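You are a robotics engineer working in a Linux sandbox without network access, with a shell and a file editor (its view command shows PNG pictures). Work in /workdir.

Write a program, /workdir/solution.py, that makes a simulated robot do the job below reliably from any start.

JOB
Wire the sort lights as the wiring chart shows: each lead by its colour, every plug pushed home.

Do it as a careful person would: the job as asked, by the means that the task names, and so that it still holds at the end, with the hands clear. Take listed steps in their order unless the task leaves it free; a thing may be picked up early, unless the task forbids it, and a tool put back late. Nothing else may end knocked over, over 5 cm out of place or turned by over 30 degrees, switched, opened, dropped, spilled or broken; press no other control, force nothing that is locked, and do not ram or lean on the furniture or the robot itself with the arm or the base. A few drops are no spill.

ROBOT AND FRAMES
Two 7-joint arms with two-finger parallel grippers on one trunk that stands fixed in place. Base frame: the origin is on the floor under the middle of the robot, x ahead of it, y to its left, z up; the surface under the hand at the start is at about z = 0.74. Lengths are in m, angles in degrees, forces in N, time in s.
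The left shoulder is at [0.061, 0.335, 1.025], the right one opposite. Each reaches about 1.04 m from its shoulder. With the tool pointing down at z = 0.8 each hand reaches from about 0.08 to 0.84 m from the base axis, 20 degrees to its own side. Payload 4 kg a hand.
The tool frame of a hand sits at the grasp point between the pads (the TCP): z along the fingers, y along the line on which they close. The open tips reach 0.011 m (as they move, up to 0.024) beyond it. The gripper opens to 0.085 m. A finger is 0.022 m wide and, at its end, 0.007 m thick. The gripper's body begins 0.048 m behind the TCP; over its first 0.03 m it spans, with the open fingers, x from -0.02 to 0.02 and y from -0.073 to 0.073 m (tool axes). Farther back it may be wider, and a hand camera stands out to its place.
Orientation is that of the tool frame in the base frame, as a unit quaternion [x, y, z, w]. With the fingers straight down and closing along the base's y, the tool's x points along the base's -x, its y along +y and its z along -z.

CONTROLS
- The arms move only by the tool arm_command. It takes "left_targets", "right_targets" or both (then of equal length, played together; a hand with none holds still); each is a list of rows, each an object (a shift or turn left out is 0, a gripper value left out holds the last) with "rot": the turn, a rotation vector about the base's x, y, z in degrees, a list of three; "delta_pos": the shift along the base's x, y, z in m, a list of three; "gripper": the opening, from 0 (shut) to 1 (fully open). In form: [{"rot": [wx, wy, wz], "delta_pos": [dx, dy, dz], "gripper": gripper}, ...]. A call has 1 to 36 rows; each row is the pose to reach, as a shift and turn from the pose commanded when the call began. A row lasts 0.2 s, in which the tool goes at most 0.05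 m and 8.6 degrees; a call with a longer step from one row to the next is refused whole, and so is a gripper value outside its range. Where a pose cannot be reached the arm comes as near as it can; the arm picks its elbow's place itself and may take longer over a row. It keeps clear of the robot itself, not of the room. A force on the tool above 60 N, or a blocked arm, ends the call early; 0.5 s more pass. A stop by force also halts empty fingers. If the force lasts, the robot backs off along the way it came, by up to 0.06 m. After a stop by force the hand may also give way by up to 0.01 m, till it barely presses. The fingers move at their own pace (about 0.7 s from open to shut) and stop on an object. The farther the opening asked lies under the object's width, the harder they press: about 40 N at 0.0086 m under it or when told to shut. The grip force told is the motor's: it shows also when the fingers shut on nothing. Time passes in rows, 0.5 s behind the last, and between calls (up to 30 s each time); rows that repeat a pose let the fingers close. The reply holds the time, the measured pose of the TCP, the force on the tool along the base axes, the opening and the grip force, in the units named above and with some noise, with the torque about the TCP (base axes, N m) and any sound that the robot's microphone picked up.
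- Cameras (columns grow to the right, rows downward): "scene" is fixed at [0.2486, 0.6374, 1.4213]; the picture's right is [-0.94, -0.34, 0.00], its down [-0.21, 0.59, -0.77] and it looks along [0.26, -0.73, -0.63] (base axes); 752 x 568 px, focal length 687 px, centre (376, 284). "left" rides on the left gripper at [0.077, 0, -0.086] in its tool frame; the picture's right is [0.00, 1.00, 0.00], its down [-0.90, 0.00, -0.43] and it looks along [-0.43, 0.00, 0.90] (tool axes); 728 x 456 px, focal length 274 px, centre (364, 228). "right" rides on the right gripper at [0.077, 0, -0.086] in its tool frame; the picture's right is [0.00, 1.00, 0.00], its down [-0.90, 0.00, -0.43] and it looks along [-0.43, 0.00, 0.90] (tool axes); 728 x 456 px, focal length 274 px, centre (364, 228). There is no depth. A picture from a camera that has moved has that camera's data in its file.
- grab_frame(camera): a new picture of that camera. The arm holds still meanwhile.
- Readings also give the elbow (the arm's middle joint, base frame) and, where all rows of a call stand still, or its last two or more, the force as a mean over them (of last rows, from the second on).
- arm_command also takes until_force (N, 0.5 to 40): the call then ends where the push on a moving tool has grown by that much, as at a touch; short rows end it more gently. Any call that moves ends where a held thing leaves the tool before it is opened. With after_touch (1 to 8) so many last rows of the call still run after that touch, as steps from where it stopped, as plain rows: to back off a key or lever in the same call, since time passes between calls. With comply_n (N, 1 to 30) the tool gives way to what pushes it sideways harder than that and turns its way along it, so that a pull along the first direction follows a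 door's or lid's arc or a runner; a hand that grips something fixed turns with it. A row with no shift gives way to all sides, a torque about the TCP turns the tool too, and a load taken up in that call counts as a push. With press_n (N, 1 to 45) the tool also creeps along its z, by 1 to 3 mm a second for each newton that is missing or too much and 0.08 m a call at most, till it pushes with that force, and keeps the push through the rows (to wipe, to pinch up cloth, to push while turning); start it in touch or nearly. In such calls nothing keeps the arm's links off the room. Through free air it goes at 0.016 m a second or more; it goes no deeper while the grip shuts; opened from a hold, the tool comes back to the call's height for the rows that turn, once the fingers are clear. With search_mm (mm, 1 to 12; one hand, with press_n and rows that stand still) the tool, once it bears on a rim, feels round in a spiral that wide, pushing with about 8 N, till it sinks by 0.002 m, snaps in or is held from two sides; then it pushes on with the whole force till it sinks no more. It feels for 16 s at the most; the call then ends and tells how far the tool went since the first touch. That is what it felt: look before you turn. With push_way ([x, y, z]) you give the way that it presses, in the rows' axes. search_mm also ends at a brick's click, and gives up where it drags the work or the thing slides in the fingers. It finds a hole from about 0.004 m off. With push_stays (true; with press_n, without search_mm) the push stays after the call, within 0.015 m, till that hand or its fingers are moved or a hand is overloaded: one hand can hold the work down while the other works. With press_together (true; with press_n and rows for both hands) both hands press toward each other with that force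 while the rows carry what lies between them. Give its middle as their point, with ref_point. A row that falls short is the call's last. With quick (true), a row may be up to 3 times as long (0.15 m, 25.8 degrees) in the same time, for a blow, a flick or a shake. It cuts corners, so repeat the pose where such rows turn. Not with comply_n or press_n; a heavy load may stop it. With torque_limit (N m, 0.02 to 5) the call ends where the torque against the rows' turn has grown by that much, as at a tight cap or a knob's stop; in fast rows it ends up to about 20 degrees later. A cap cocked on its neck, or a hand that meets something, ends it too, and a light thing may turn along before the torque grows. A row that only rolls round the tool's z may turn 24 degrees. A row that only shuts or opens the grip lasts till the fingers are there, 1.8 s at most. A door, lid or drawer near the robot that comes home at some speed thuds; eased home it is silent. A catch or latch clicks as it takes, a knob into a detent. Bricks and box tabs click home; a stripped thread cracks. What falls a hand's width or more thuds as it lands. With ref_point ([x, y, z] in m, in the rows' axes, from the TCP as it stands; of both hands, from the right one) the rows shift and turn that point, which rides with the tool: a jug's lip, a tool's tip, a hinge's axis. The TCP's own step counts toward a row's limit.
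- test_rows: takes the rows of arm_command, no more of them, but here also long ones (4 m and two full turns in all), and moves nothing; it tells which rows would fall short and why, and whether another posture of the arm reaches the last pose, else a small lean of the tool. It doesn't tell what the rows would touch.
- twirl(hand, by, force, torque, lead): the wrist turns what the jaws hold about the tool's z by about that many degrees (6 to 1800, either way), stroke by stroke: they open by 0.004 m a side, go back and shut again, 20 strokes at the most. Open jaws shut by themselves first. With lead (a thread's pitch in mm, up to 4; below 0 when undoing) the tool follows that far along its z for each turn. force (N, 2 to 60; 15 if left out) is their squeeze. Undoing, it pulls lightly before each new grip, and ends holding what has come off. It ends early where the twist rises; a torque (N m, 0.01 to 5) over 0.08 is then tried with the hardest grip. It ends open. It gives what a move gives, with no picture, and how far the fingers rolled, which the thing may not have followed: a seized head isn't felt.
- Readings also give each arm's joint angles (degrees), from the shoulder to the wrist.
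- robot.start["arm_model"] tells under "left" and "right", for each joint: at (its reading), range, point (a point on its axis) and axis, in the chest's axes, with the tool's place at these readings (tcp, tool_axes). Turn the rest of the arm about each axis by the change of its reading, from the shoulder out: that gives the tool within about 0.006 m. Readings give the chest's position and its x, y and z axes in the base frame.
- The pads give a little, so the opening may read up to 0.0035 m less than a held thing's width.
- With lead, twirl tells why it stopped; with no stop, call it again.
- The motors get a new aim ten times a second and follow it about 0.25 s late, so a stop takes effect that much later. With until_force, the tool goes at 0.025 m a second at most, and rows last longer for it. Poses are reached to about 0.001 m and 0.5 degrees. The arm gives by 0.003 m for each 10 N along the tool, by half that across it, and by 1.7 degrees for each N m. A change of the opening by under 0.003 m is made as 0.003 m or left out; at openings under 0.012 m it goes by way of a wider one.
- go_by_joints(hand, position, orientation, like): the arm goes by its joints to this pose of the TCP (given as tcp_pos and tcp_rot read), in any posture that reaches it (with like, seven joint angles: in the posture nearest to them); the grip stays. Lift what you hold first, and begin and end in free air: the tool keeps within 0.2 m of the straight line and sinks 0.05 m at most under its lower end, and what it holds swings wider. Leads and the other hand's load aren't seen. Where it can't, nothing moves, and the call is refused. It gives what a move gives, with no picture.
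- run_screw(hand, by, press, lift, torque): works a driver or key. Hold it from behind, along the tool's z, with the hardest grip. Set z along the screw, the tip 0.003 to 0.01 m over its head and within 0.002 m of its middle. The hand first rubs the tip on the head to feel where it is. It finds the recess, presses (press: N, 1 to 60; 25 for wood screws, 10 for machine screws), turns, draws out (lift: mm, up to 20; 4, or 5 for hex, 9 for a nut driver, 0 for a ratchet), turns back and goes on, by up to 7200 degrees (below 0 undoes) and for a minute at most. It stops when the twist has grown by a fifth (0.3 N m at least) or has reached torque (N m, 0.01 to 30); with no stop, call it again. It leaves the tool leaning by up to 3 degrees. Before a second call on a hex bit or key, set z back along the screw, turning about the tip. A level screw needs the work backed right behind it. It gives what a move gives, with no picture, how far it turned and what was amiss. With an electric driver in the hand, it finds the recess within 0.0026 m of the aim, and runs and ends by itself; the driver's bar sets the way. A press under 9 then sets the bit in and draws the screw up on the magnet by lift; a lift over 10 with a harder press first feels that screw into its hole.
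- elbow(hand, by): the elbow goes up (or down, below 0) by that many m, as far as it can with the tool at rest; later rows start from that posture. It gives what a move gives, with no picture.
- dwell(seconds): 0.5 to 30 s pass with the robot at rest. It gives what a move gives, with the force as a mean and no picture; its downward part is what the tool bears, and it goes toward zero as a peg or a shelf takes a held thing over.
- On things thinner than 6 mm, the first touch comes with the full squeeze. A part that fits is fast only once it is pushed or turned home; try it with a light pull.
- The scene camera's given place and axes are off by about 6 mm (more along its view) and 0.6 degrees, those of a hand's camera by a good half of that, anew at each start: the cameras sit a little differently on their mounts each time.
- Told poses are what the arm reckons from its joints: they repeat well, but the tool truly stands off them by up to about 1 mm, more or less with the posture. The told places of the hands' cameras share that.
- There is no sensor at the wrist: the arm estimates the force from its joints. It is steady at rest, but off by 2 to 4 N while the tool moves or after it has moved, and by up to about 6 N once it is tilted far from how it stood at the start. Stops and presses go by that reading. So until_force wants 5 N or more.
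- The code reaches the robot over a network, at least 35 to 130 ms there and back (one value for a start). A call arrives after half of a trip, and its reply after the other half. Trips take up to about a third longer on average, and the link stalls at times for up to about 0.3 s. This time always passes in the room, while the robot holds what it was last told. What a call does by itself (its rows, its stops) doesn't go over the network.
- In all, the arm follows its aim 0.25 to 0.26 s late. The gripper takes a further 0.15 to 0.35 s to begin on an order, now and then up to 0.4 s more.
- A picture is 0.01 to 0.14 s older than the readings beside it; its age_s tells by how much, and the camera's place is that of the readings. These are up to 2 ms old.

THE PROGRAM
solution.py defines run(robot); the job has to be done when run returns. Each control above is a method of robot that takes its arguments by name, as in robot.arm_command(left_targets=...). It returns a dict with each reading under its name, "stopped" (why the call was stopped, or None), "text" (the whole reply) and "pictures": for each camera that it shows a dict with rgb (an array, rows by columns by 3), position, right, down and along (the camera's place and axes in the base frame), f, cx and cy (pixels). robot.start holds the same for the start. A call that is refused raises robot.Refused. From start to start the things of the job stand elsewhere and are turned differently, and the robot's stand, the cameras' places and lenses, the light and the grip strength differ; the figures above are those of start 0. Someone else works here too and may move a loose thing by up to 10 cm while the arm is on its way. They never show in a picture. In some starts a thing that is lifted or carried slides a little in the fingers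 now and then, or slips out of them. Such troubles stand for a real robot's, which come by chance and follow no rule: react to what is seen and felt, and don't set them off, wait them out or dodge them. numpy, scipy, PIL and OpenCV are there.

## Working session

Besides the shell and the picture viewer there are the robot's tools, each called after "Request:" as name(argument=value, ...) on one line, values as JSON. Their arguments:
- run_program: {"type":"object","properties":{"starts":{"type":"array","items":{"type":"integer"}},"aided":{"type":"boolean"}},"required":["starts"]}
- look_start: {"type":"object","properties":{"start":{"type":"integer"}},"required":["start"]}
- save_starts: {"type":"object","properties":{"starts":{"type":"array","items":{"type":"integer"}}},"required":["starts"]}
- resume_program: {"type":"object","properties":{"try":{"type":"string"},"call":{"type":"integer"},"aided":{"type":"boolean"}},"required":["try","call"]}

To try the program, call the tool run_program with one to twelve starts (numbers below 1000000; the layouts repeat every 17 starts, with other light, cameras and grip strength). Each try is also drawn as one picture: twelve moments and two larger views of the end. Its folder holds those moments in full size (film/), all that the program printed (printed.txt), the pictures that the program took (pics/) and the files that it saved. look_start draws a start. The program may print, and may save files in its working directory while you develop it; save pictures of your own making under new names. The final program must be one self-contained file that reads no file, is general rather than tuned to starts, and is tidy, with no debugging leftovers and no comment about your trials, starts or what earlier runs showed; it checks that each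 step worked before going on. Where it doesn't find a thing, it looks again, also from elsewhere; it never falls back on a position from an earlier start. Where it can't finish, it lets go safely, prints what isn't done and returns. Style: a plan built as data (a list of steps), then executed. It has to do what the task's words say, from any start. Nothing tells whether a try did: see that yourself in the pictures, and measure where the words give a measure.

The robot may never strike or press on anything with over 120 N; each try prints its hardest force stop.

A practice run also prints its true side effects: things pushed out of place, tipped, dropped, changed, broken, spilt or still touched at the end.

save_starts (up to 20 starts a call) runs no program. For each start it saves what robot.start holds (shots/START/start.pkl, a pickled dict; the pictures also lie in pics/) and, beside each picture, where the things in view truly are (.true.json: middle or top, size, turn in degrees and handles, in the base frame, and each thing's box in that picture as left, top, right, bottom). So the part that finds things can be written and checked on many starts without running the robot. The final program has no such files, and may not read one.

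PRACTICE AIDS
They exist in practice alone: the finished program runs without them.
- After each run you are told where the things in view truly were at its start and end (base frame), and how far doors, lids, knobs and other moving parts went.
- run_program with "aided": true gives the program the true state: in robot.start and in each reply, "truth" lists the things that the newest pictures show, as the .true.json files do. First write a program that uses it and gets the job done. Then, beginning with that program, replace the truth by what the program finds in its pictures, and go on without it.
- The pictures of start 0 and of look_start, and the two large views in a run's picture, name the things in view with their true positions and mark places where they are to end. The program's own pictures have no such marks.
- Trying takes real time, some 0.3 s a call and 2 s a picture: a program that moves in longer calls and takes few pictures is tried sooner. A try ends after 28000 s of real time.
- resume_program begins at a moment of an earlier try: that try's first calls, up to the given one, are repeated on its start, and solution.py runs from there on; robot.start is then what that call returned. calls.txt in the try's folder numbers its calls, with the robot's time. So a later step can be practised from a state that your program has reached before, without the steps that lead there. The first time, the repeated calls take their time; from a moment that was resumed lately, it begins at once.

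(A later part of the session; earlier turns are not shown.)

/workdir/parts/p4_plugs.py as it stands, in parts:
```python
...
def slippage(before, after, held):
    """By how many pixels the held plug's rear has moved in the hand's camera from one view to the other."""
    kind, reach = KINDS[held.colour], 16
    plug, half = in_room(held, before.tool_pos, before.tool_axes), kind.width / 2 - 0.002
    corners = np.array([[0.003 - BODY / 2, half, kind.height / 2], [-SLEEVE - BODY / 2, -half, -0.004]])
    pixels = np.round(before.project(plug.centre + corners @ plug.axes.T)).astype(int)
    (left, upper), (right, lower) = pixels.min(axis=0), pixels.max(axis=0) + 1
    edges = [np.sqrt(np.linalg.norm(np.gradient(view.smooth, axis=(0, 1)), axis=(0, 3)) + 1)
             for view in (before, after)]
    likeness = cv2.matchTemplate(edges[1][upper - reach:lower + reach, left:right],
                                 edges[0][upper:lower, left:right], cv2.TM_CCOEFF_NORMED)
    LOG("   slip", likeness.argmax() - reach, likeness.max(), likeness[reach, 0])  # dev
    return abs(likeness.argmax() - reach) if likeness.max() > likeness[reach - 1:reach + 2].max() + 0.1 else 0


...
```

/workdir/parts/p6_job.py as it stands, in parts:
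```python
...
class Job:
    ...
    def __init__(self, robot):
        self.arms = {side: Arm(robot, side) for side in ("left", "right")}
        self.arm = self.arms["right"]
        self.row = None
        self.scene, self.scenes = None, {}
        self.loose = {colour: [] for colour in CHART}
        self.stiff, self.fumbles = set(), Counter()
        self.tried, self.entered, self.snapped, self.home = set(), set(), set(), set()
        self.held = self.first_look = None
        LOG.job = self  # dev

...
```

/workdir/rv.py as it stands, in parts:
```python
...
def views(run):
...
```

```bash
cd /workdir && sed -n 880,1310p solution.py
```

```text
        """Takes the arm to the first pose, in a posture that suits the others too; False if there is none."""
        joints = arm.posture_for(poses)
        if joints is None:
            return False
        self.rise()
        if self.row is not None:
            self.park(self.arms["left" if arm.side == "right" else "right"])
        self.arm = arm
        arm.take_posture(*poses[0], joints)
        return True

    # Looking

    def find_boxes(self):
        arm = self.arms["right"]
        for place in ([0.47, -0.20, 1.06], [0.47, -0.27, 1.08], [0.43, -0.12, 1.10], [0.52, -0.16, 1.10]):
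            if self.set_out(arm, [(np.array(place), tool_axes(0, 8))]):
                self.row = find_row(arm.look())
                if self.row is not None:
                    break
        else:
            raise Setback("the row of boxes is not to be seen")
        # The elbows stay over the table, since a wall may stand beside it.
        for arm in self.arms.values():
            arm.elbow_span = self.row.foot[1] - 0.145, self.row.foot[1] + 0.95

    def calibrate(self, side):
        """Looks at the sockets from several sides, to learn their places and how the hand's camera sits."""
        arm, row = self.arms[side], self.row
        poses = [(row.point(ahead, left, up), tool_axes(row.yaw + yaw, tilt))
                 for ahead, left, up, yaw, tilt in SOCKET_VIEWS[side]]
        if not self.set_out(arm, [(self.lookout(ROW_MIDDLE), tool_axes(row.yaw, 25))] + poses):
            raise Setback(f"the {side} hand cannot reach the boxes")
        arm.open_wide()
        arm.mount[:] = 0.0
        places, views, sightings = {socket: row.socket(socket) for socket in SOCKETS}, [], []
        for aside in (0.0, 0.025, -0.025):
            for pos, axes in poses:
                arm.move(pos + aside * row.left, axes)
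                views.append(arm.look())
                pixels = sight_sockets(views[-1], row, places, 0.02 if len(sightings) < 6 else 0.008, together=True)
                sightings += [(views[-1], socket, pixel) for socket, pixel in pixels.items()]
                if sightings:
                    arm.mount[:], row, places = adjust(sightings, self.row)
            sightings = [(view, socket, pixel) for view in views
                         for socket, pixel in sight_sockets(view, row, places, 0.002).items()]
            seen = {socket for _, socket, _ in sightings}
            if len(sightings) >= 15 and all(socket in seen for socket in SOCKETS
                                            if self.nearest_arms(SOCKETS[socket])[0] is arm):
                arm.mount[:], arm.row, arm.sockets = adjust(sightings, self.row)
                self.row = arm.row
                return
        raise Setback(f"the {side} camera made out too few sockets")

    def look_over(self, left):
        """Looks down on the table from that far along the row, with as little turning of the wrist as will do."""
        for arm in self.nearest_arms(left):
            poses = [(self.lookout(left), tool_axes(self.row.yaw + yaw, 8)) for yaw in (0, -25, 25)]
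            postures = [(pose, arm.posture_for([pose])) for pose in poses]
            postures = [(abs(joints[6] - arm.joints[6]) > 150, pose) for pose, joints in postures if joints is not None]
            if postures and self.set_out(arm, [min(postures, key=lambda posture: posture[0])[1]]):
                arm.open_wide()
                self.scene = Scene(arm.look(), arm.row)
                return
        raise Setback("no hand can get over the table")

    def find_plugs(self, colour):
        """Finds the loose plugs of a lead, left to right, looking first where they were last seen."""
        empty = [SOCKETS[socket] for socket in CHART[colour] if socket not in self.entered]
        first = np.mean([self.row.local(plug.centre)[1] for plug in self.loose[colour]] or empty)
        found = []
        for left in (first, first + 0.12, first - 0.12, 0.6, 0.3, 0.0):
            self.look_over(left)
            for plug in self.scene.loose_plugs(colour):
                is_new = all(np.linalg.norm(plug.centre - other.centre) > 0.015 for other in found)
                if is_new and self.scene.colour_of(plug) == colour:
                    found.append(plug)
            if len(found) >= len(empty):
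                break
        self.loose[colour] = sorted(found[:len(empty)], key=lambda plug: -self.row.local(plug.centre)[1])
        self.scenes[colour] = self.scene
        if not found:
            raise Setback(f"no loose {colour} plug is to be seen")

    def plug_for(self, socket):
        """The loose plug for a socket; of two, the left one goes left, so that the lead gets no twist."""
        colour = LEAD_OF[socket]
        return self.loose[colour][-1 if CHART[colour].index(socket) else 0]

    # Plugging in

    def ways_to_take(self, plug, socket, scene):
        """The grasps to choose from, the best first; a part that the fingers have failed on comes later."""
        return sorted(grasps(plug, scene, self.entered, socket in self.stiff),
                      key=lambda grasp: (self.fumbles[socket, grasp.width], grasp.rank))

    def approach(self, plug, socket):
        """Brings a hand over the plug; gives the grasp in mind, and whether the posture reaches on to the socket."""
        ways = self.ways_to_take(plug, socket, self.scene)
        for reaches_socket, grasp, arm in product((True, False), ways, self.nearest_arms(SOCKETS[socket])):
            poses = [(self.lookout(self.row.local(plug.centre)[1]), grasp.axes), (grasp.pos, grasp.axes)]
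            if reaches_socket:
                gripped = plug._replace(axes=frame(yaw_of(-grasp.axes[:, 0])))
                seat = before_socket(arm.row, arm.sockets[socket], plug.colour, 0.0 if grasp.rank == FIRM else 0.05)
                poses.append(tool_for(in_hand(gripped, grasp.pos, grasp.axes), seat))
            if self.set_out(arm, poses):
                pos = hover_over(plug, arm.row, self.entered, grasp.axes)
                arm.move(np.r_[pos[:2], TABLE + 0.16], opening=HOVER_OPENING)
                arm.move(pos)
                return grasp, reaches_socket
        raise Setback(f"no hand can get at the {plug.colour} plug")

    def pick_up(self, plug, socket, grasp):
        """Takes a close look at the plug, grips it, and notes how it sits; tells whether the grasp is firm.

        Only a grasp on the lead can do without what the close look shows.
        """
        arm, colour = self.arm, plug.colour
        scene = Scene(arm.look(), arm.row)
        seen = scene.find_again(plug)
        ways = [] if seen is None else self.ways_to_take(seen, socket, scene)
        if ways:
            plug, grasp = seen, ways[0]
        self.fumbles[socket, grasp.width] += 1
        if not ways and grasp.width != LEAD_WIDTH:
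            raise Setback(f"the {colour} plug does not lie as it was seen from above")
        arm.move(np.r_[grasp.pos[:2], arm.aim_pos[2]], grasp.axes, step=0.01, opening=grasp.opening)
        if not arm.lower(grasp.pos, grasp.axes):
            raise Setback(f"the fingers met something on their way down to the {colour} plug")
        if grasp.rank == FIRM:
            arm.place(grasp.pos, grasp.axes)
        arm.grip(0.0)
        if not -0.003 < arm.opening - grasp.width < 0.002:
            raise Setback(f"the fingers missed the {colour} plug")
        self.fumbles.clear()
        scene, across = Scene(arm.look(), arm.row), arm.axes[:, 1]
        gripped = lying(colour, plug.centre + across * (across @ (arm.pos - plug.centre)), yaw_of(-arm.axes[:, 0]))
        is_firm = grasp.rank == FIRM and abs(arm.opening - grasp.width) < 0.0012
        if grasp.width > SLEEVE_WIDTH:
            gripped = scene.fit(gripped, WITHOUT_TURNING, (2, 0.6), rear_only=True)
            is_firm = is_firm and scene.match(gripped, rear_only=True) > 0.45
        self.held = in_hand(plug if grasp.width == LEAD_WIDTH else gripped, arm.pos, arm.axes)
        self.first_look = scene.view
        return is_firm

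    def lift(self, height):
        """Raises the held plug to that height, after drawing it out of a socket or from under other leads."""
        arm, row = self.arm, self.arm.row
        ahead, _, up = row.local(in_room(self.held, arm.pos, arm.axes).centre)
        if up < 0.02:
            arm.move(arm.aim_pos + 0.006 * (UP - row.ahead), step=0.008)
            arm.move(arm.aim_pos + 0.005 * UP - max(0.03, 0.07 + ahead) * row.ahead, step=0.008)
        elif ahead > -0.04:
            arm.move(arm.pos - (0.045 + ahead) * row.ahead, arm.axes, step=0.005)
        arm.move(np.r_[arm.aim_pos[:2], TABLE + height - (arm.aim_axes @ self.held.centre)[2]], step=0.012)

    def still_grips(self):
        return abs(self.arm.opening - self.first_look.opening) < 0.002

    def check_hold(self):
        """Sees whether the plug has shifted in the fingers; on the sleeve, they hide too much of it for that."""
        is_in_sight = self.first_look.opening > SLEEVE_WIDTH + 0.002
        if not self.still_grips() or (is_in_sight and slippage(self.first_look, self.arm.look(), self.held) > 4):
            raise Setback(f"the {self.held.colour} plug has slipped in the fingers")

    def offer(self, at_mouth, axes, wanted):
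        """Presses the plug's nose lightly on, and tells how far the tool has got beyond the given place."""
        arm, way = self.arm, self.arm.row.ahead
        arm.place(at_mouth - 0.003 * way, axes)
        arm.heard_snap = False
        arm.play(arm.line_to(arm.aim_pos + 0.010 * way, arm.aim_axes, 0.0015))
        for _ in range(4):
            if (arm.pos - at_mouth) @ way > wanted or -arm.force @ way > 12:
                break
            arm.play([(arm.aim_pos + 0.0015 * way, arm.aim_axes)] * 2)
        return (arm.pos - at_mouth) @ way

    def enter(self, socket):
        """Carries the plug to the socket and brings its nose into the opening; gives the tool's pose for home."""
        arm, row, colour = self.arm, self.arm.row, self.held.colour
        home_pos, axes = tool_for(self.held, before_socket(row, arm.sockets[socket], colour, 0.0))
        at_mouth = home_pos - KINDS[colour].nose * row.ahead
        standoff = at_mouth - 0.015 * row.ahead
        self.lift(SOCKET_HEIGHT + CARRY[2])
        arm.move(standoff + CARRY, axes, step=0.015)
        arm.move(standoff, step=0.012)
        self.check_hold()
        likely_in = (KINDS[colour].nose - TIGHT_STRETCH) / 2
        surely_in = max(likely_in, 0.003)
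        places, depths = [at_mouth + left * row.left + up * UP for left, up in PROBES], []
        for place in places:
            depths.append(self.offer(place, axes, surely_in))
            if depths[-1] > surely_in:
                break
            arm.move(place - 0.003 * row.ahead, axes, step=0.003)
        else:
            if max(depths) < likely_in or self.offer(places[np.argmax(depths)], axes, surely_in) < likely_in:
                raise Setback(f"the {colour} plug did not find its way into {socket}")
        self.tried.add(socket)
        self.entered.add(socket)
        return home_pos, axes

    def push(self, socket, home_pos, axes):
        """Pushes in small steps, holding the tool on its line and bearing, till the plug snaps home.

        It also ends when the hand has gone past where it should be, since the plug then slides in the fingers.
        """
        arm, way = self.arm, self.arm.row.ahead
        line = arm.pos
        for _ in range(40):
            is_last = arm.heard_snap
            steer = 0.8 * (line - arm.pos) + 0.0001 * (arm.force - np.clip(arm.force, -4, 4))
            arm.play([(arm.aim_pos + steer + (0.002 - steer @ way) * way,
                       turned(arm.aim_axes, turn_between(arm.axes, axes)))])
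            if is_last or arm.reply["stopped"] or -arm.force @ way > 50 or (arm.pos - home_pos) @ way > 0.004:
                break
        if arm.heard_snap:
            self.snapped.add(socket)

    def release(self):
        arm = self.arm
        arm.relax()
        self.held = None
        arm.grip(arm.opening + 0.012)
        arm.move(arm.pos + HOVER, arm.axes, step=0.012)

    def push_from_behind(self, socket, plug):
        """Pushes a plug that already stands in its socket, with the fingers on its sleeve."""
        arm = self.arm
        pos, axes = sleeve_pose(plug, 0.008)
        arm.move(pos + HOVER / 2, axes, step=0.012, opening=0.022)
        if not arm.lower(pos, axes):
            raise Setback(f"the fingers met something behind the plug in {socket}")
        arm.place(pos, axes)
        arm.grip(0.0)
        if not 0.002 < arm.opening < 0.011:
            raise Setback(f"the fingers missed the sleeve of the plug in {socket}")
        arm.heard_snap = False
        self.push(socket, sleeve_pose(before_socket(arm.row, arm.sockets[socket], plug.colour, 0.0), 0.008)[0], axes)
        self.release()

    def go_to_socket(self, socket):
        for arm in self.nearest_arms(SOCKETS[socket]):
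            seat = before_socket(arm.row, arm.sockets[socket], LEAD_OF[socket], 0.0)
            pos, axes = seat.centre - 0.005 * arm.row.ahead + 0.09 * UP, tool_axes(arm.row.yaw, 0)
            poses = [(self.lookout(SOCKETS[socket]), axes), (pos, axes), sleeve_pose(seat, 0.008)]
            if (self.arm is arm and np.linalg.norm(arm.pos - pos) < 0.06) or self.set_out(arm, poses):
                return arm.move(pos, axes, opening=0.06)
        raise Setback(f"no hand can reach {socket}")

    def see_plug_in(self, socket):
        """Looks down at a socket: the plug that stands in it, or None, and how far its body is off the box.

        A lead may hang in the line of sight, so what is not plain is looked at again from elsewhere.
        """
        self.go_to_socket(socket)
        arm, row, above = self.arm, self.arm.row, self.arm.aim_pos
        seat, halfway = (before_socket(row, arm.sockets[socket], LEAD_OF[socket], gap) for gap in (0.0, 0.003))
        clearest, sight = 0.5, (None, None)
        for back, left in ((0.0, 0.0), (0.025, 0.03), (0.045, -0.03)):
            if back:
                arm.move(above - back * row.ahead + left * row.left)
            scene = Scene(arm.look(), row)
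            plug = scene.fit(halfway, WITHOUT_TURNING, (5, 1.5, 0.5), rear_only=True)
            gap, aside, _ = (seat.centre - plug.centre) @ seat.axes
            match = scene.match(plug, rear_only=True)
            if match > clearest and gap < 0.008 and abs(aside) < 0.003:
                clearest, sight = match, (plug, gap)
                if match > 0.6 and gap < 0.002:
                    break
        return sight

    def inspect(self, socket):
        """Makes sure that the plug is home, with a push from behind if need be; False if the socket is empty."""
        self.home.discard(socket)
        plug, gap = self.see_plug_in(socket)
        if plug is not None and (socket not in self.snapped or gap > 0.003):
            self.snapped.discard(socket)
            self.push_from_behind(socket, plug)
            plug, gap = self.see_plug_in(socket)
        if plug is None:
            self.entered.discard(socket)
            self.snapped.discard(socket)
            return False
        self.entered.add(socket)
        if gap > (0.003 if socket in self.snapped else 0.0015):
            raise Setback(f"the {plug.colour} plug has not gone home in {socket}")
        self.snapped.add(socket)
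        self.home.add(socket)
        return True

    def plug_in(self, socket):
        colour = LEAD_OF[socket]
        if socket in self.tried and self.inspect(socket):
            return
        self.find_plugs(colour)
        plug = self.plug_for(socket)
        grasp, reaches_socket = self.approach(plug, socket)
        if not (self.pick_up(plug, socket, grasp) and reaches_socket):
            raise Setback(f"the {colour} plug has to be laid in a better place first")
        self.push(socket, *self.enter(socket))
        if socket not in self.snapped:
            if self.still_grips():
                self.stiff ^= {socket}
            raise Setback(f"the {colour} plug did not snap into {socket}")
        self.loose[colour] = [other for other in self.loose[colour] if other is not plug]
        self.release()
        if not self.inspect(socket):
            raise Setback(f"the {colour} plug has not stayed in {socket}")

    def lay_down(self):
        """Lays the held plug on a bare spot of the table, well before the boxes and heading for them."""
        arm, row, colour = self.arm, self.arm.row, self.held.colour
        centre = in_room(self.held, arm.pos, arm.axes).centre
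        _, left, up = row.local(centre)

        def drawback(spot):
            ahead, across, _ = row.local(spot)
            under_leads = sum(ramp(0.05 - abs(across - SOCKETS[socket]), 0.03) for socket in self.entered)
            return (3 * self.scene.clutter(spot, colour) + np.linalg.norm(spot - centre) + 0.1 * under_leads
                    + 0.05 * ramp(0.13 + ahead, 0.04))

        spot = min((row.point(-back, left + aside, 0.0) for back in np.arange(0.09, 0.18, 0.02)
                    for aside in spread(0.06, 0.015)), key=drawback)
        pos, axes = tool_for(self.held, lying(colour, spot, row.yaw))
        self.lift(SOCKET_HEIGHT + (0.02 if up > 0.02 else 0.0))
        arm.move(np.r_[pos[:2], arm.aim_pos[2]], axes, step=0.015)
        arm.lower(pos + 0.001 * UP, axes)

    def let_go(self):
        """Sets down what the working hand holds, and brings the hand clear."""
        arm = self.arm
        arm.relax()
        if self.held is not None and arm.opening > 0.001:
            try:
                self.lay_down()
            except Setback as setback:
                print(f"Letting go where it is: {setback}.")
        self.held = None
        if arm.opening < 0.025:
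            arm.grip(arm.opening + 0.012)
        self.rise()

    def clear_hands(self):
        self.rise()
        for arm in self.arms.values():
            self.park(arm)


# ---------------------------------------------------------------------------------------------------
# The plan
# ---------------------------------------------------------------------------------------------------

Step = namedtuple("Step", "action arguments")
TRIES, ROUNDS = 6, 3

GROUNDWORK = [
    Step(Job.find_boxes, ()),
    Step(Job.calibrate, ("right",)),
    Step(Job.calibrate, ("left",)),
]


def hindrance(job, first, later):
    """How much harder the wiring gets if the one socket is wired before the other."""
    colour = LEAD_OF[first]
    if not (job.loose[colour] and job.loose[LEAD_OF[later]]):
        return 0.0
    scene, other = job.scenes[colour], job.plug_for(later)
    ahead, left, _ = job.row.local(other.centre)
    aside = abs(left - SOCKETS[first])
    behind_plug = ramp(0.075 - aside, 0.02) * ramp(0.075 + ahead, 0.02)
    under_lead = ramp(0.045 - aside, 0.02) * ramp(0.17 + ahead, 0.04)
    near_boxes = ramp(0.06 + ahead, 0.03)
    is_dragged = other.colour != colour and scene.lies_under(job.loose[colour], other)
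    is_in_the_way = other.colour != colour and scene.room(job.plug_for(first), other) < FINGER_ROOM + 0.004
    return 1.5 * behind_plug + under_lead + 0.2 * near_boxes + 1.5 * is_dragged + 0.5 * is_in_the_way


def wiring_order(job):
    """The sockets still to be wired, in the order in which plugs and leads get least in each other's way."""
    sockets = [socket for socket in SOCKETS if socket not in job.home]
    hindrances = {pair: hindrance(job, *pair) for pair in permutations(sockets, 2)}

    def trouble(order):
        detours = sum(0.15 * (LEAD_OF[one] != LEAD_OF[other]) + 0.1 * abs(SOCKETS[one] - SOCKETS[other])
                      for one, other in zip(order, order[1:]))
        return detours + sum(hindrances[pair] for pair in combinations(order, 2))

    return min(permutations(sockets), key=trouble)


def recover(job):
    for _ in range(2):
        try:
            return job.let_go()
        except Setback as setback:
            print(f"let_go: {setback}.")


def execute(job, plan):
    """Runs the steps in turn, each anew after a setback; tells whether all of them worked."""
    all_worked = True
    for step in plan:
        for _ in range(TRIES):
            try:
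                step.action(job, *step.arguments)
                break
            except (Setback, ValueError, IndexError, cv2.error) as setback:
                print(f"{step.action.__name__} {' '.join(step.arguments)}: {setback}.")
                recover(job)
        else:
            all_worked = False
    return all_worked


def run(robot):
    job = Job(robot)
    if execute(job, GROUNDWORK):
        for _ in range(ROUNDS):
            execute(job, [Step(Job.find_plugs, (colour,)) for colour, ends in CHART.items() if set(ends) - job.entered])
            execute(job, [Step(Job.plug_in, (socket,)) for socket in wiring_order(job)])
            execute(job, [Step(Job.inspect, (socket,)) for socket in SOCKETS if socket in job.home])
            if job.home == set(SOCKETS):
                break
    if job.row is not None:
        execute(job, [Step(Job.clear_hands, ())])
    missing = [f"the {LEAD_OF[socket]} plug is not home in {socket}" for socket in SOCKETS if socket not in job.home]
    print("Not done: " + "; ".join(missing) + "." if missing else "All eight plugs are home.")
```

```bash
cd /workdir && python - <<'E'
import re
def sub(path, a, b):
    s=open(path).read()
    assert s.count(a)==1,(path,a,s.count(a))
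    open(path,'w').write(s.replace(a,b))
sub('parts/p4_plugs.py','''"""By how many pixels the held plug's rear has moved in the hand's camera from one view to the other."""''',
 '''"""By how many pixels the held plug's rear has plainly moved in the hand's camera between two views."""''')
sub('parts/p6_job.py','''        self.stiff, self.fumbles = set(), Counter()
        self.tried,''','''        # The sockets that a grasp on the body could not fill, and how often each kind of grasp has just failed.
        self.stiff, self.fumbles = set(), Counter()
        # The sockets that a plug was ever put into, stands in now, has snapped into, and was seen to be home in.
        self.tried,''')
E
./build.sh final && grep -n "LOG\|# dev\|truth\|open(" solution.py; awk 'length>120' solution.py | wc -l; cp -r parts v/parts_023
```

```text
1310 solution.py
0
```

Request:
run_program(starts=[120,121,122,123,124,125])

```text
start 120: the program ran to its end; ended at 805 s after 619 calls; force stops 1, the hardest at 90 N; side effects: none; picture: runs/023_start120/film.png
truly, at the start (base frame, m): red lead middle [0.439, 0.164, 0.744]; red plug middle [0.485, 0.282, 0.746], turned -56.0 degrees; red plug middle [0.566, 0.159, 0.747], turned -59.0 degrees; grey lead middle [0.501, 0.059, 0.743]; grey plug middle [0.612, 0.092, 0.745], turned -104.0 degrees; grey plug middle [0.586, -0.016, 0.745], turned -100.0 degrees; yellow lead middle [0.483, -0.072, 0.743]; yellow plug middle [0.592, -0.087, 0.747], turned -122.0 degrees; yellow plug middle [0.544, -0.163, 0.747], turned -122.0 degrees; white lead middle [0.349, -0.267, 0.735]; white plug middle [0.456, -0.234, 0.747], turned -99.0 degrees; white plug middle [0.44, -0.333, 0.747], turned -99.0 degrees
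truly, at the end (base frame, m): red lead middle [0.542, 0.174, 0.765]; red plug middle [0.634, 0.289, 0.78], turned -88.0 degrees; red plug middle [0.633, 0.056, 0.78], turned -92.0 degrees; grey lead middle [0.541, 0.08, 0.764]; grey plug middle [0.635, 0.165, 0.78], turned -90.0 degrees; grey plug middle [0.634, -0.005, 0.78], turned -90.0 degrees; yellow lead middle [0.539, -0.112, 0.761]; yellow plug middle [0.636, -0.065, 0.78], turned -90.0 degrees; yellow plug middle [0.636, -0.16, 0.78], turned -90.0 degrees; white lead middle [0.539, -0.283, 0.761]; white plug middle [0.636, -0.22, 0.78], turned -90.0 degrees; white plug middle [0.636, -0.345, 0.78], turned -90.0 degrees
plug_in READER DATA: the grey plug has to be laid in a better place first.
plug_in READER DATA: the grey plug has to be laid in a better place first.
Letting go where it is: the left hand met something.
let_go: the left hand met something.
let_go: the left hand was stopped in row 4 (left hand): the force on the tool passed its limit at 90 N (the readings are from after the stop); the commanded pose is now the measured one.
plug_in READER DATA: the grey plug has to be laid in a better place first.
Letting go where it is: the left hand met something.
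let_go: the left hand met something.
plug_in READER DATA: the grey plug has to be laid in a better place first.
All eight plugs are home.

start 121: the program ran to its end; ended at 50 s after 38 calls; force stops 0; side effects: none; picture: runs/023_start121/film.png
truly, at the start (base frame, m): red lead middle [0.526, 0.277, 0.743]; red plug middle [0.634, 0.346, 0.746], turned -93.0 degrees; red plug middle [0.625, 0.196, 0.746], turned -93.0 degrees; grey lead middle [0.539, 0.08, 0.743]; grey plug middle [0.639, 0.135, 0.745], turned -90.0 degrees; grey plug middle [0.639, 0.025, 0.745], turned -90.0 degrees; yellow lead middle [0.539, -0.128, 0.743]; yellow plug middle [0.647, -0.106, 0.747], turned -103.0 degrees; yellow plug middle [0.628, -0.194, 0.747], turned -103.0 degrees; white lead middle [0.536, -0.32, 0.743]; white plug middle [0.633, -0.261, 0.747], turned -85.0 degrees; white plug middle [0.642, -0.361, 0.747], turned -85.0 degrees
truly, at the end (base frame, m): red lead middle [0.526, 0.277, 0.743]; red plug middle [0.634, 0.346, 0.746], turned -93.0 degrees; red plug middle [0.625, 0.196, 0.746], turned -93.0 degrees; grey lead middle [0.539, 0.08, 0.743]; grey plug middle [0.639, 0.135, 0.745], turned -90.0 degrees; grey plug middle [0.639, 0.025, 0.745], turned -90.0 degrees; yellow lead middle [0.539, -0.128, 0.743]; yellow plug middle [0.647, -0.106, 0.747], turned -103.0 degrees; yellow plug middle [0.628, -0.194, 0.747], turned -103.0 degrees; white lead middle [0.536, -0.32, 0.743]; white plug middle [0.633, -0.261, 0.747], turned -85.0 degrees; white plug middle [0.642, -0.361, 0.747], turned -85.0 degrees; spray bottle trigger middle [0.2, 0.623, 0.975], turned to -0.0 degrees (shut 0.0, open 20.0)
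truly, parts that move: spray bottle trigger turns from 0 (shut) to 20 (open) degrees: -0 at the start, -0 to -0 on the way, -0 at the end
calibrate right: the right hand cannot reach the boxes.
calibrate right: the right hand cannot reach the boxes.
calibrate right: the right hand cannot reach the boxes.
calibrate right: the right hand cannot reach the boxes.
calibrate right: the right hand cannot reach the boxes.
calibrate right: the right hand cannot reach the boxes.
Not done: the red plug is not home in SUPPLY DC; the grey plug is not home in READER DATA; the red plug is not home in CONTROLLER POWER; the grey plug is not home in CONTROLLER SCAN; the yellow plug is not home in CONTROLLER LINE; the yellow plug is not home in LAMP A IN; the white plug is not home in LAMP A OUT; the white plug is not home in LAMP B IN.

start 122: the program ran to its end; ended at 633 s after 483 calls; force stops 0; side effects: none; picture: runs/023_start122/film.png
truly, at the start (base frame, m): red lead middle [0.485, 0.374, 0.743]; red plug middle [0.601, 0.427, 0.746], turned -102.0 degrees; red plug middle [0.571, 0.28, 0.746], turned -101.0 degrees; grey lead middle [0.528, 0.113, 0.743]; grey plug middle [0.626, 0.172, 0.745], turned -88.0 degrees; grey plug middle [0.63, 0.062, 0.745], turned -88.0 degrees; yellow lead middle [0.569, -0.065, 0.743]; yellow plug middle [0.67, -0.021, 0.747], turned -91.0 degrees; yellow plug middle [0.669, -0.111, 0.747], turned -91.0 degrees; white lead middle [0.431, -0.16, 0.742]; white plug middle [0.542, -0.139, 0.747], turned -106.0 degrees; white plug middle [0.515, -0.236, 0.747], turned -106.0 degrees
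truly, at the end (base frame, m): red lead middle [0.595, 0.272, 0.764]; red plug middle [0.685, 0.39, 0.78], turned -90.0 degrees; red plug middle [0.685, 0.155, 0.78], turned -90.0 degrees; grey lead middle [0.592, 0.18, 0.76]; grey plug middle [0.684, 0.265, 0.78], turned -90.0 degrees; grey plug middle [0.684, 0.095, 0.78], turned -90.0 degrees; yellow lead middle [0.589, -0.012, 0.761]; yellow plug middle [0.686, 0.035, 0.78], turned -90.0 degrees; yellow plug middle [0.686, -0.06, 0.78], turned -90.0 degrees; white lead middle [0.589, -0.182, 0.761]; white plug middle [0.686, -0.12, 0.78], turned -90.0 degrees; white plug middle [0.686, -0.245, 0.78], turned -90.0 degrees
All eight plugs are home.

start 123: the program ran to its end; ended at 659 s after 485 calls; force stops 0; side effects: none; picture: runs/023_start123/film.png
truly, at the start (base frame, m): red lead middle [0.437, 0.268, 0.743]; red plug middle [0.554, 0.317, 0.746], turned -103.0 degrees; red plug middle [0.52, 0.171, 0.746], turned -103.0 degrees; grey lead middle [0.482, -0.032, 0.743]; grey plug middle [0.535, 0.073, 0.745], turned -55.0 degrees; grey plug middle [0.593, -0.021, 0.746], turned -52.0 degrees; yellow lead middle [0.51, -0.078, 0.745]; yellow plug middle [0.622, -0.101, 0.747], turned -119.0 degrees; yellow plug middle [0.566, -0.166, 0.747], turned -123.0 degrees; white lead middle [0.435, -0.264, 0.743]; white plug middle [0.549, -0.269, 0.747], turned -119.0 degrees; white plug middle [0.5, -0.357, 0.747], turned -119.0 degrees
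truly, at the end (base frame, m): red lead middle [0.547, 0.173, 0.759]; red plug middle [0.635, 0.29, 0.78], turned -90.0 degrees; red plug middle [0.635, 0.055, 0.78], turned -91.0 degrees; grey lead middle [0.551, 0.055, 0.763]; grey plug middle [0.635, 0.165, 0.78], turned -90.0 degrees; grey plug middle [0.634, -0.006, 0.78], turned -89.0 degrees; yellow lead middle [0.546, -0.085, 0.767]; yellow plug middle [0.636, -0.065, 0.78], turned -90.0 degrees; yellow plug middle [0.636, -0.16, 0.78], turned -90.0 degrees; white lead middle [0.539, -0.282, 0.761]; white plug middle [0.636, -0.22, 0.78], turned -90.0 degrees; white plug middle [0.636, -0.345, 0.78], turned -90.0 degrees
All eight plugs are home.

start 124: the program ran to its end; ended at 735 s after 509 calls; force stops 0; side effects: none; picture: runs/023_start124/film.png
truly, at the start (base frame, m): red lead middle [0.415, 0.187, 0.738]; red plug middle [0.532, 0.235, 0.746], turned -103.0 degrees; red plug middle [0.498, 0.09, 0.746], turned -103.0 degrees; grey lead middle [0.505, -0.035, 0.743]; grey plug middle [0.612, 0.004, 0.745], turned -99.0 degrees; grey plug middle [0.596, -0.104, 0.745], turned -99.0 degrees; yellow lead middle [0.54, -0.206, 0.743]; yellow plug middle [0.646, -0.175, 0.747], turned -97.0 degrees; yellow plug middle [0.634, -0.264, 0.747], turned -97.0 degrees; white lead middle [0.499, -0.424, 0.743]; white plug middle [0.585, -0.35, 0.747], turned -76.0 degrees; white plug middle [0.609, -0.447, 0.747], turned -76.0 degrees
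truly, at the end (base frame, m): red lead middle [0.596, 0.122, 0.763]; red plug middle [0.685, 0.24, 0.78], turned -90.0 degrees; red plug middle [0.685, 0.005, 0.78], turned -90.0 degrees; grey lead middle [0.592, 0.03, 0.761]; grey plug middle [0.684, 0.115, 0.78], turned -90.0 degrees; grey plug middle [0.684, -0.055, 0.78], turned -90.0 degrees; yellow lead middle [0.589, -0.163, 0.761]; yellow plug middle [0.686, -0.115, 0.78], turned -90.0 degrees; yellow plug middle [0.686, -0.21, 0.78], turned -90.0 degrees; white lead middle [0.589, -0.333, 0.761]; white plug middle [0.686, -0.27, 0.78], turned -90.0 degrees; white plug middle [0.686, -0.395, 0.78], turned -90.0 degrees
All eight plugs are home.

start 125: the program ran to its end; ended at 679 s after 489 calls; force stops 0; side effects: none; picture: runs/023_start125/film.png
truly, at the start (base frame, m): red lead middle [0.458, 0.259, 0.743]; red plug middle [0.55, 0.348, 0.746], turned -82.0 degrees; red plug middle [0.571, 0.199, 0.746], turned -82.0 degrees; grey lead middle [0.496, 0.056, 0.743]; grey plug middle [0.608, 0.08, 0.745], turned -107.0 degrees; grey plug middle [0.577, -0.025, 0.745], turned -107.0 degrees; yellow lead middle [0.498, -0.122, 0.743]; yellow plug middle [0.601, -0.081, 0.747], turned -92.0 degrees; yellow plug middle [0.598, -0.171, 0.747], turned -92.0 degrees; white lead middle [0.498, -0.378, 0.743]; white plug middle [0.593, -0.316, 0.747], turned -84.0 degrees; white plug middle [0.605, -0.416, 0.747], turned -84.0 degrees; wiring chart middle [0.896, 0.082, 0.873], turned -91.0 degrees
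truly, at the end (base frame, m): red lead middle [0.545, 0.172, 0.763]; red plug middle [0.635, 0.29, 0.78], turned -90.0 degrees; red plug middle [0.635, 0.055, 0.78], turned -90.0 degrees; grey lead middle [0.542, 0.08, 0.76]; grey plug middle [0.635, 0.165, 0.78], turned -90.0 degrees; grey plug middle [0.634, -0.005, 0.78], turned -90.0 degrees; yellow lead middle [0.539, -0.112, 0.761]; yellow plug middle [0.636, -0.065, 0.78], turned -90.0 degrees; yellow plug middle [0.636, -0.16, 0.78], turned -90.0 degrees; white lead middle [0.539, -0.283, 0.761]; white plug middle [0.636, -0.22, 0.78], turned -90.0 degrees; white plug middle [0.636, -0.345, 0.78], turned -90.0 degrees; spray bottle trigger middle [0.15, 0.673, 0.975], turned to -0.0 degrees (shut 0.0, open 20.0)
truly, parts that move: spray bottle trigger turns from 0 (shut) to 20 (open) degrees: -0 at the start, -0 to -0 on the way, -0 at the end
All eight plugs are home.
```

```bash
cd /workdir && ls runs/023_start121 runs/023_start121/pics runs/023_start120 && cat runs/023_start121/calls.txt | cut -c1-260 | head -50
```

```text
runs/023_start120:
calls.txt
film
film.png
pics
printed.txt
solution.py

runs/023_start121:
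calls.txt
film
film.png
pics
printed.txt
solution.py

runs/023_start121/pics:
000_left.json
000_left.png
000_right.json
000_right.png
000_scene.json
000_scene.png
003_right.json
003_right.png
018_left.json
018_left.png
021_left.json
021_left.png
026_left.json
026_left.png
031_left.json
031_left.png
036_left.json
036_left.png
040_left.json
040_left.png
1 2.7 s go_by_joints
2 3.7 s dwell
3 3.8 s grab_frame
4 4.7 s arm_command
5 5.6 s arm_command
6 6.5 s arm_command
7 7.4 s arm_command
8 8.2 s arm_command
9 9.1 s arm_command
10 12.9 s go_by_joints
11 15.3 s go_by_joints
12 16.6 s arm_command
13 17.9 s arm_command
14 19.0 s dwell
15 19.1 s grab_frame
16 20.9 s arm_command
17 21.9 s dwell
18 22.0 s grab_frame
19 24.3 s arm_command
20 25.5 s arm_command
21 26.6 s dwell
22 26.6 s grab_frame
23 28.9 s arm_command
24 30.1 s arm_command
25 31.1 s dwell
26 31.2 s grab_frame
27 32.8 s arm_command
28 34.1 s arm_command
29 35.1 s dwell
30 35.2 s grab_frame
31 37.1 s arm_command
32 38.3 s arm_command
33 39.4 s dwell
34 39.5 s grab_frame
35 42.1 s arm_command
36 44.3 s arm_command
37 45.2 s arm_command
38 49.7 s go_by_joints
```

View /workdir/runs/023_start121/film.png

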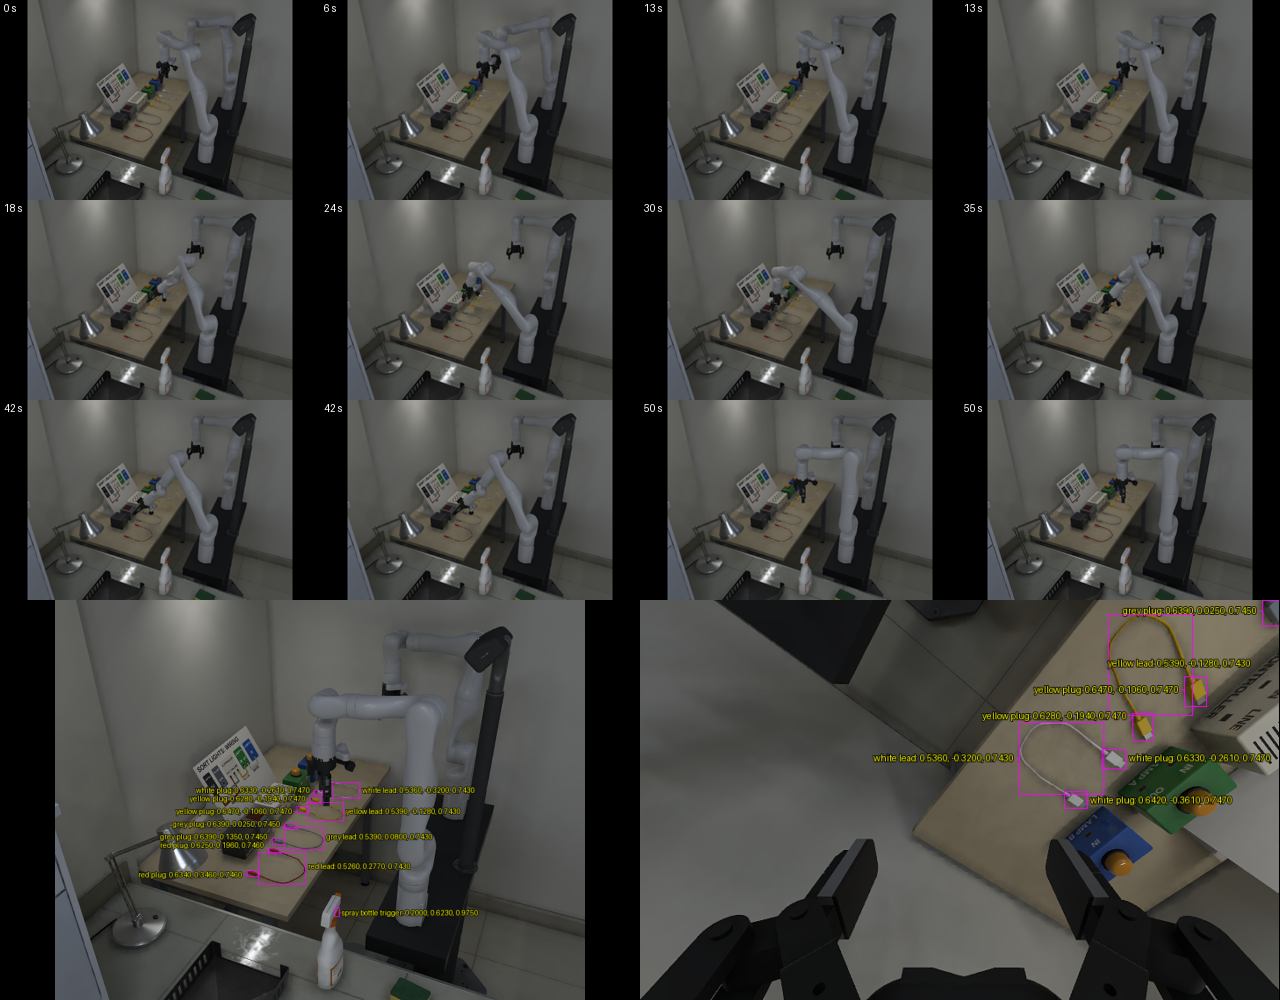

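View /workdir/runs/023_start120/film.png

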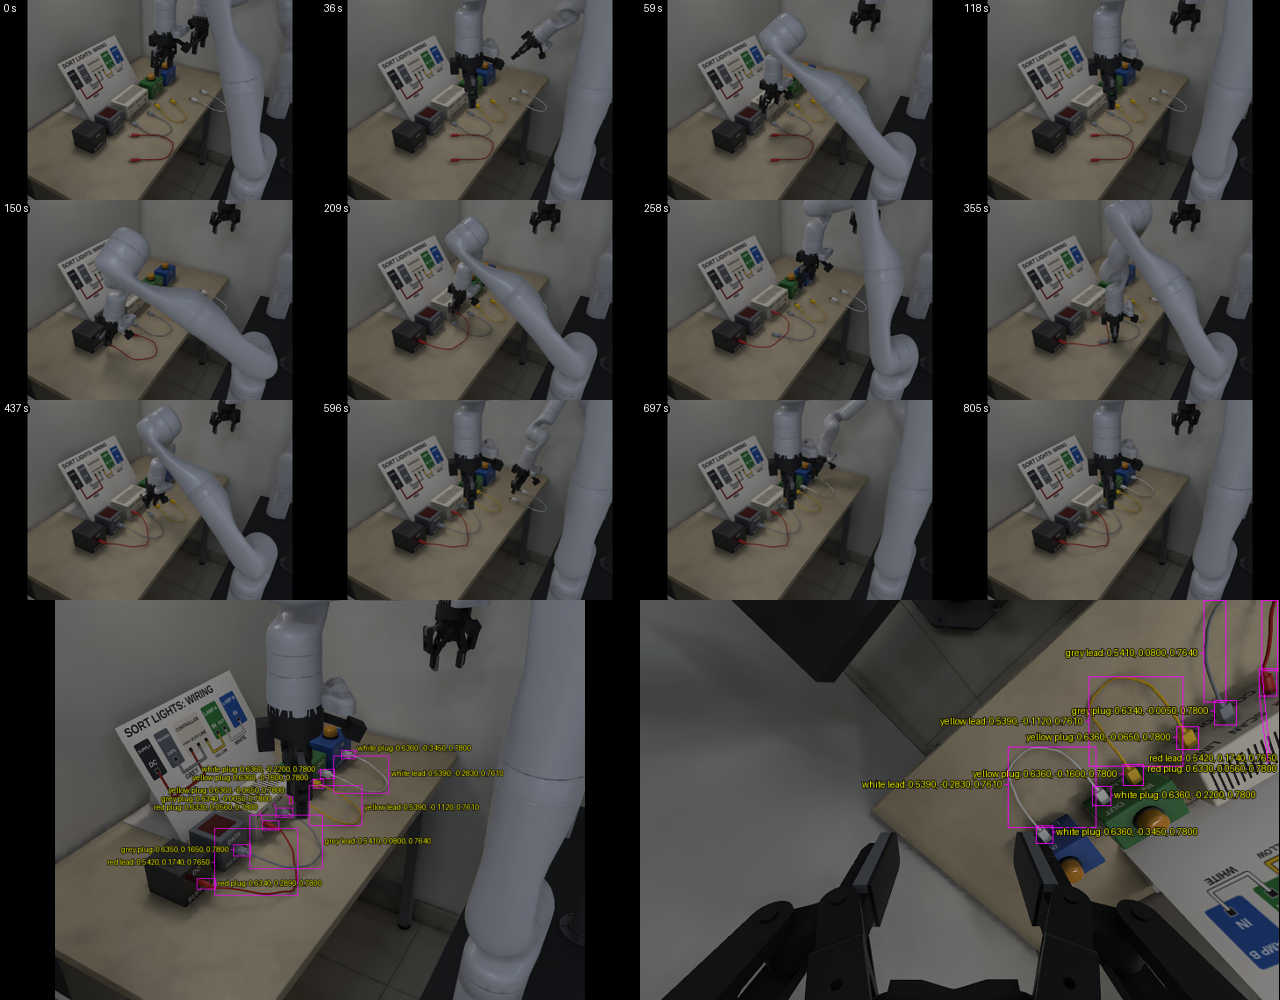

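Request:
save_starts(starts=[120,121])

```text
shots/120: start.pkl, pics/000_scene.true.json, pics/000_right.true.json, pics/000_left.true.json
shots/121: start.pkl, pics/000_scene.true.json, pics/000_right.true.json, pics/000_left.true.json
```

```bash
cd /workdir && cat runs/023_start121/pics/003_right.json; cat devlog.py; cat ev.sh lg.sh; cat dev.py | head -60
```

```text
{"position": [0.382, -0.1992, 1.1351], "right": [0.0009, 1.0, -0.0009], "down": [0.8344, -0.0003, 0.5512], "along": [0.5512, -0.0012, -0.8344], "f": 274.5, "cx": 364.0, "cy": 228.0, "age_s": 0.094}# notes (dev only)
import pickle, numpy as np
np.set_printoptions(suppress=True,linewidth=200,precision=4)
class Log:
    def __init__(s): s.out=None; s.views=[]; s.clock=0; s.elbow=9; s.job=None; s.calls=0; s.force_shoulder=False
    def __call__(s,*a):
        if s.out is None: s.out=open('log.txt','w')
        print('%6.1f'%s.clock,*[round(float(x),4) if isinstance(x,(float,np.floating)) else x for x in a],file=s.out,flush=True)
    def reply(s,arm):
        r=arm.reply; s.clock=r['clock']
        odd=[l for l in r['text'].split('\n') if l and not l.startswith(('left_','right_','left joints','right joints','clock','chest','stops so far','heard: snap'))]
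        if odd: s('   TEXT',arm.side,[l[:170] for l in odd])
        if s.job and s.job.row is not None:
            e=r['right_elbow'][1]-s.job.row.foot[1]
            if e<-0.155 and e<s.elbow-0.005: s('   ELBOW',e)
            s.elbow=min(s.elbow,e)
    def picture(s,arm,p):
        s.clock=arm.reply['clock']
        q={k:v for k,v in p.items() if k!='rgb'}
        s.views.append(dict(side=arm.side,pic=q,pos=arm.pos,axes=arm.axes,w=arm.opening,mount=arm.mount.copy(),clock=s.clock,row=None if arm.row is None else (arm.row.foot,arm.row.yaw),sockets=dict(arm.sockets)))
        pickle.dump(s.views,open('views.pkl','wb'))
    def offset(s,socket):
        return np.array(s.offsets.get(socket,(0,0,0)))*1e-3
    offsets={}
    worst=False
    all_views=False
    @property
    def n(s): return '#%d'%(len(s.views)-1)
LOG=Log()
#!/bin/bash
# ev.sh RUN from to : compact events
./lg.sh $1 220 | grep -v -E '   push| push | probe| rel ' | awk -v a=${2:-0} -v b=${3:-99999} '$1>=a && $1<=b' | sed -E 's/\(\(\[/[/g; s/\]\),/]/g; s/np\.(True|False)_/\1/g; s/CONTROLLER //; s/^ //' | cut -c1-${4:-150}
#!/bin/bash
sed -E 's/np\.float64//g; s/array//g; s/ +/ /g; s/\[ /[/g' runs/$1/log.txt | cut -c1-${2:-170}
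import numpy as np, json, cv2, glob, os
from PIL import Image
from scipy.spatial.transform import Rotation as Rot
from scipy.optimize import least_squares
def load(f):
    d=json.load(open(f.replace('.png','.json')))
    for k in ('position','right','down','along'): d[k]=np.array(d[k])
    d['rgb']=np.array(Image.open(f).convert('RGB'))
    return d
def RT(p,e=None):
    R=np.stack([p['right'],p['down'],p['along']],1)
    u,_,v=np.linalg.svd(R); R=u@v
    t=p['position'].copy()
    if e is not None:
        t=t+R@e[:3]; R=R@Rot.from_rotvec(e[3:6]).as_matrix()
    return R,t
def proj(p,X,e=None):
    R,t=RT(p,e); c=(np.asarray(X)-t)@R
    f=p['f']*(1+(e[6] if e is not None and len(e)>6 else 0))
    xy=c[...,:2]/c[...,2:]
    if e is not None and len(e)>7: xy=xy*(1+e[7]*(xy**2).sum(-1,keepdims=True))
    return xy*f+[p['cx']-0.5,p['cy']-0.5]
def ray(p,uv,e=None):
    R,t=RT(p,e); uv=np.asarray(uv,float)
    d=np.concatenate([(uv-[p['cx']-0.5,p['cy']-0.5])/p['f'],np.ones(uv.shape[:-1]+(1,))],-1)@R.T
    return t,d/np.linalg.norm(d,axis=-1,keepdims=True)
def tri(rs):
    A=np.zeros((3,3));b=np.zeros(3)
    for t,d in rs:
        M=np.eye(3)-np.outer(d,d);A+=M;b+=M@t
    return np.linalg.solve(A,b)
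def rect(p,o,a,b,na,nb,step,e=None):
    i,j=np.meshgrid(np.arange(na),np.arange(nb))
    X=np.asarray(o)+i[...,None]*step*np.asarray(a)+j[...,None]*step*np.asarray(b)
    uv=proj(p,X,e).astype(np.float32)
    return cv2.remap(p['rgb'],uv[...,0],uv[...,1],cv2.INTER_CUBIC)
def gam(im,g=1.6): return (255*(im/255.)**(1/g)).astype(np.uint8)
```

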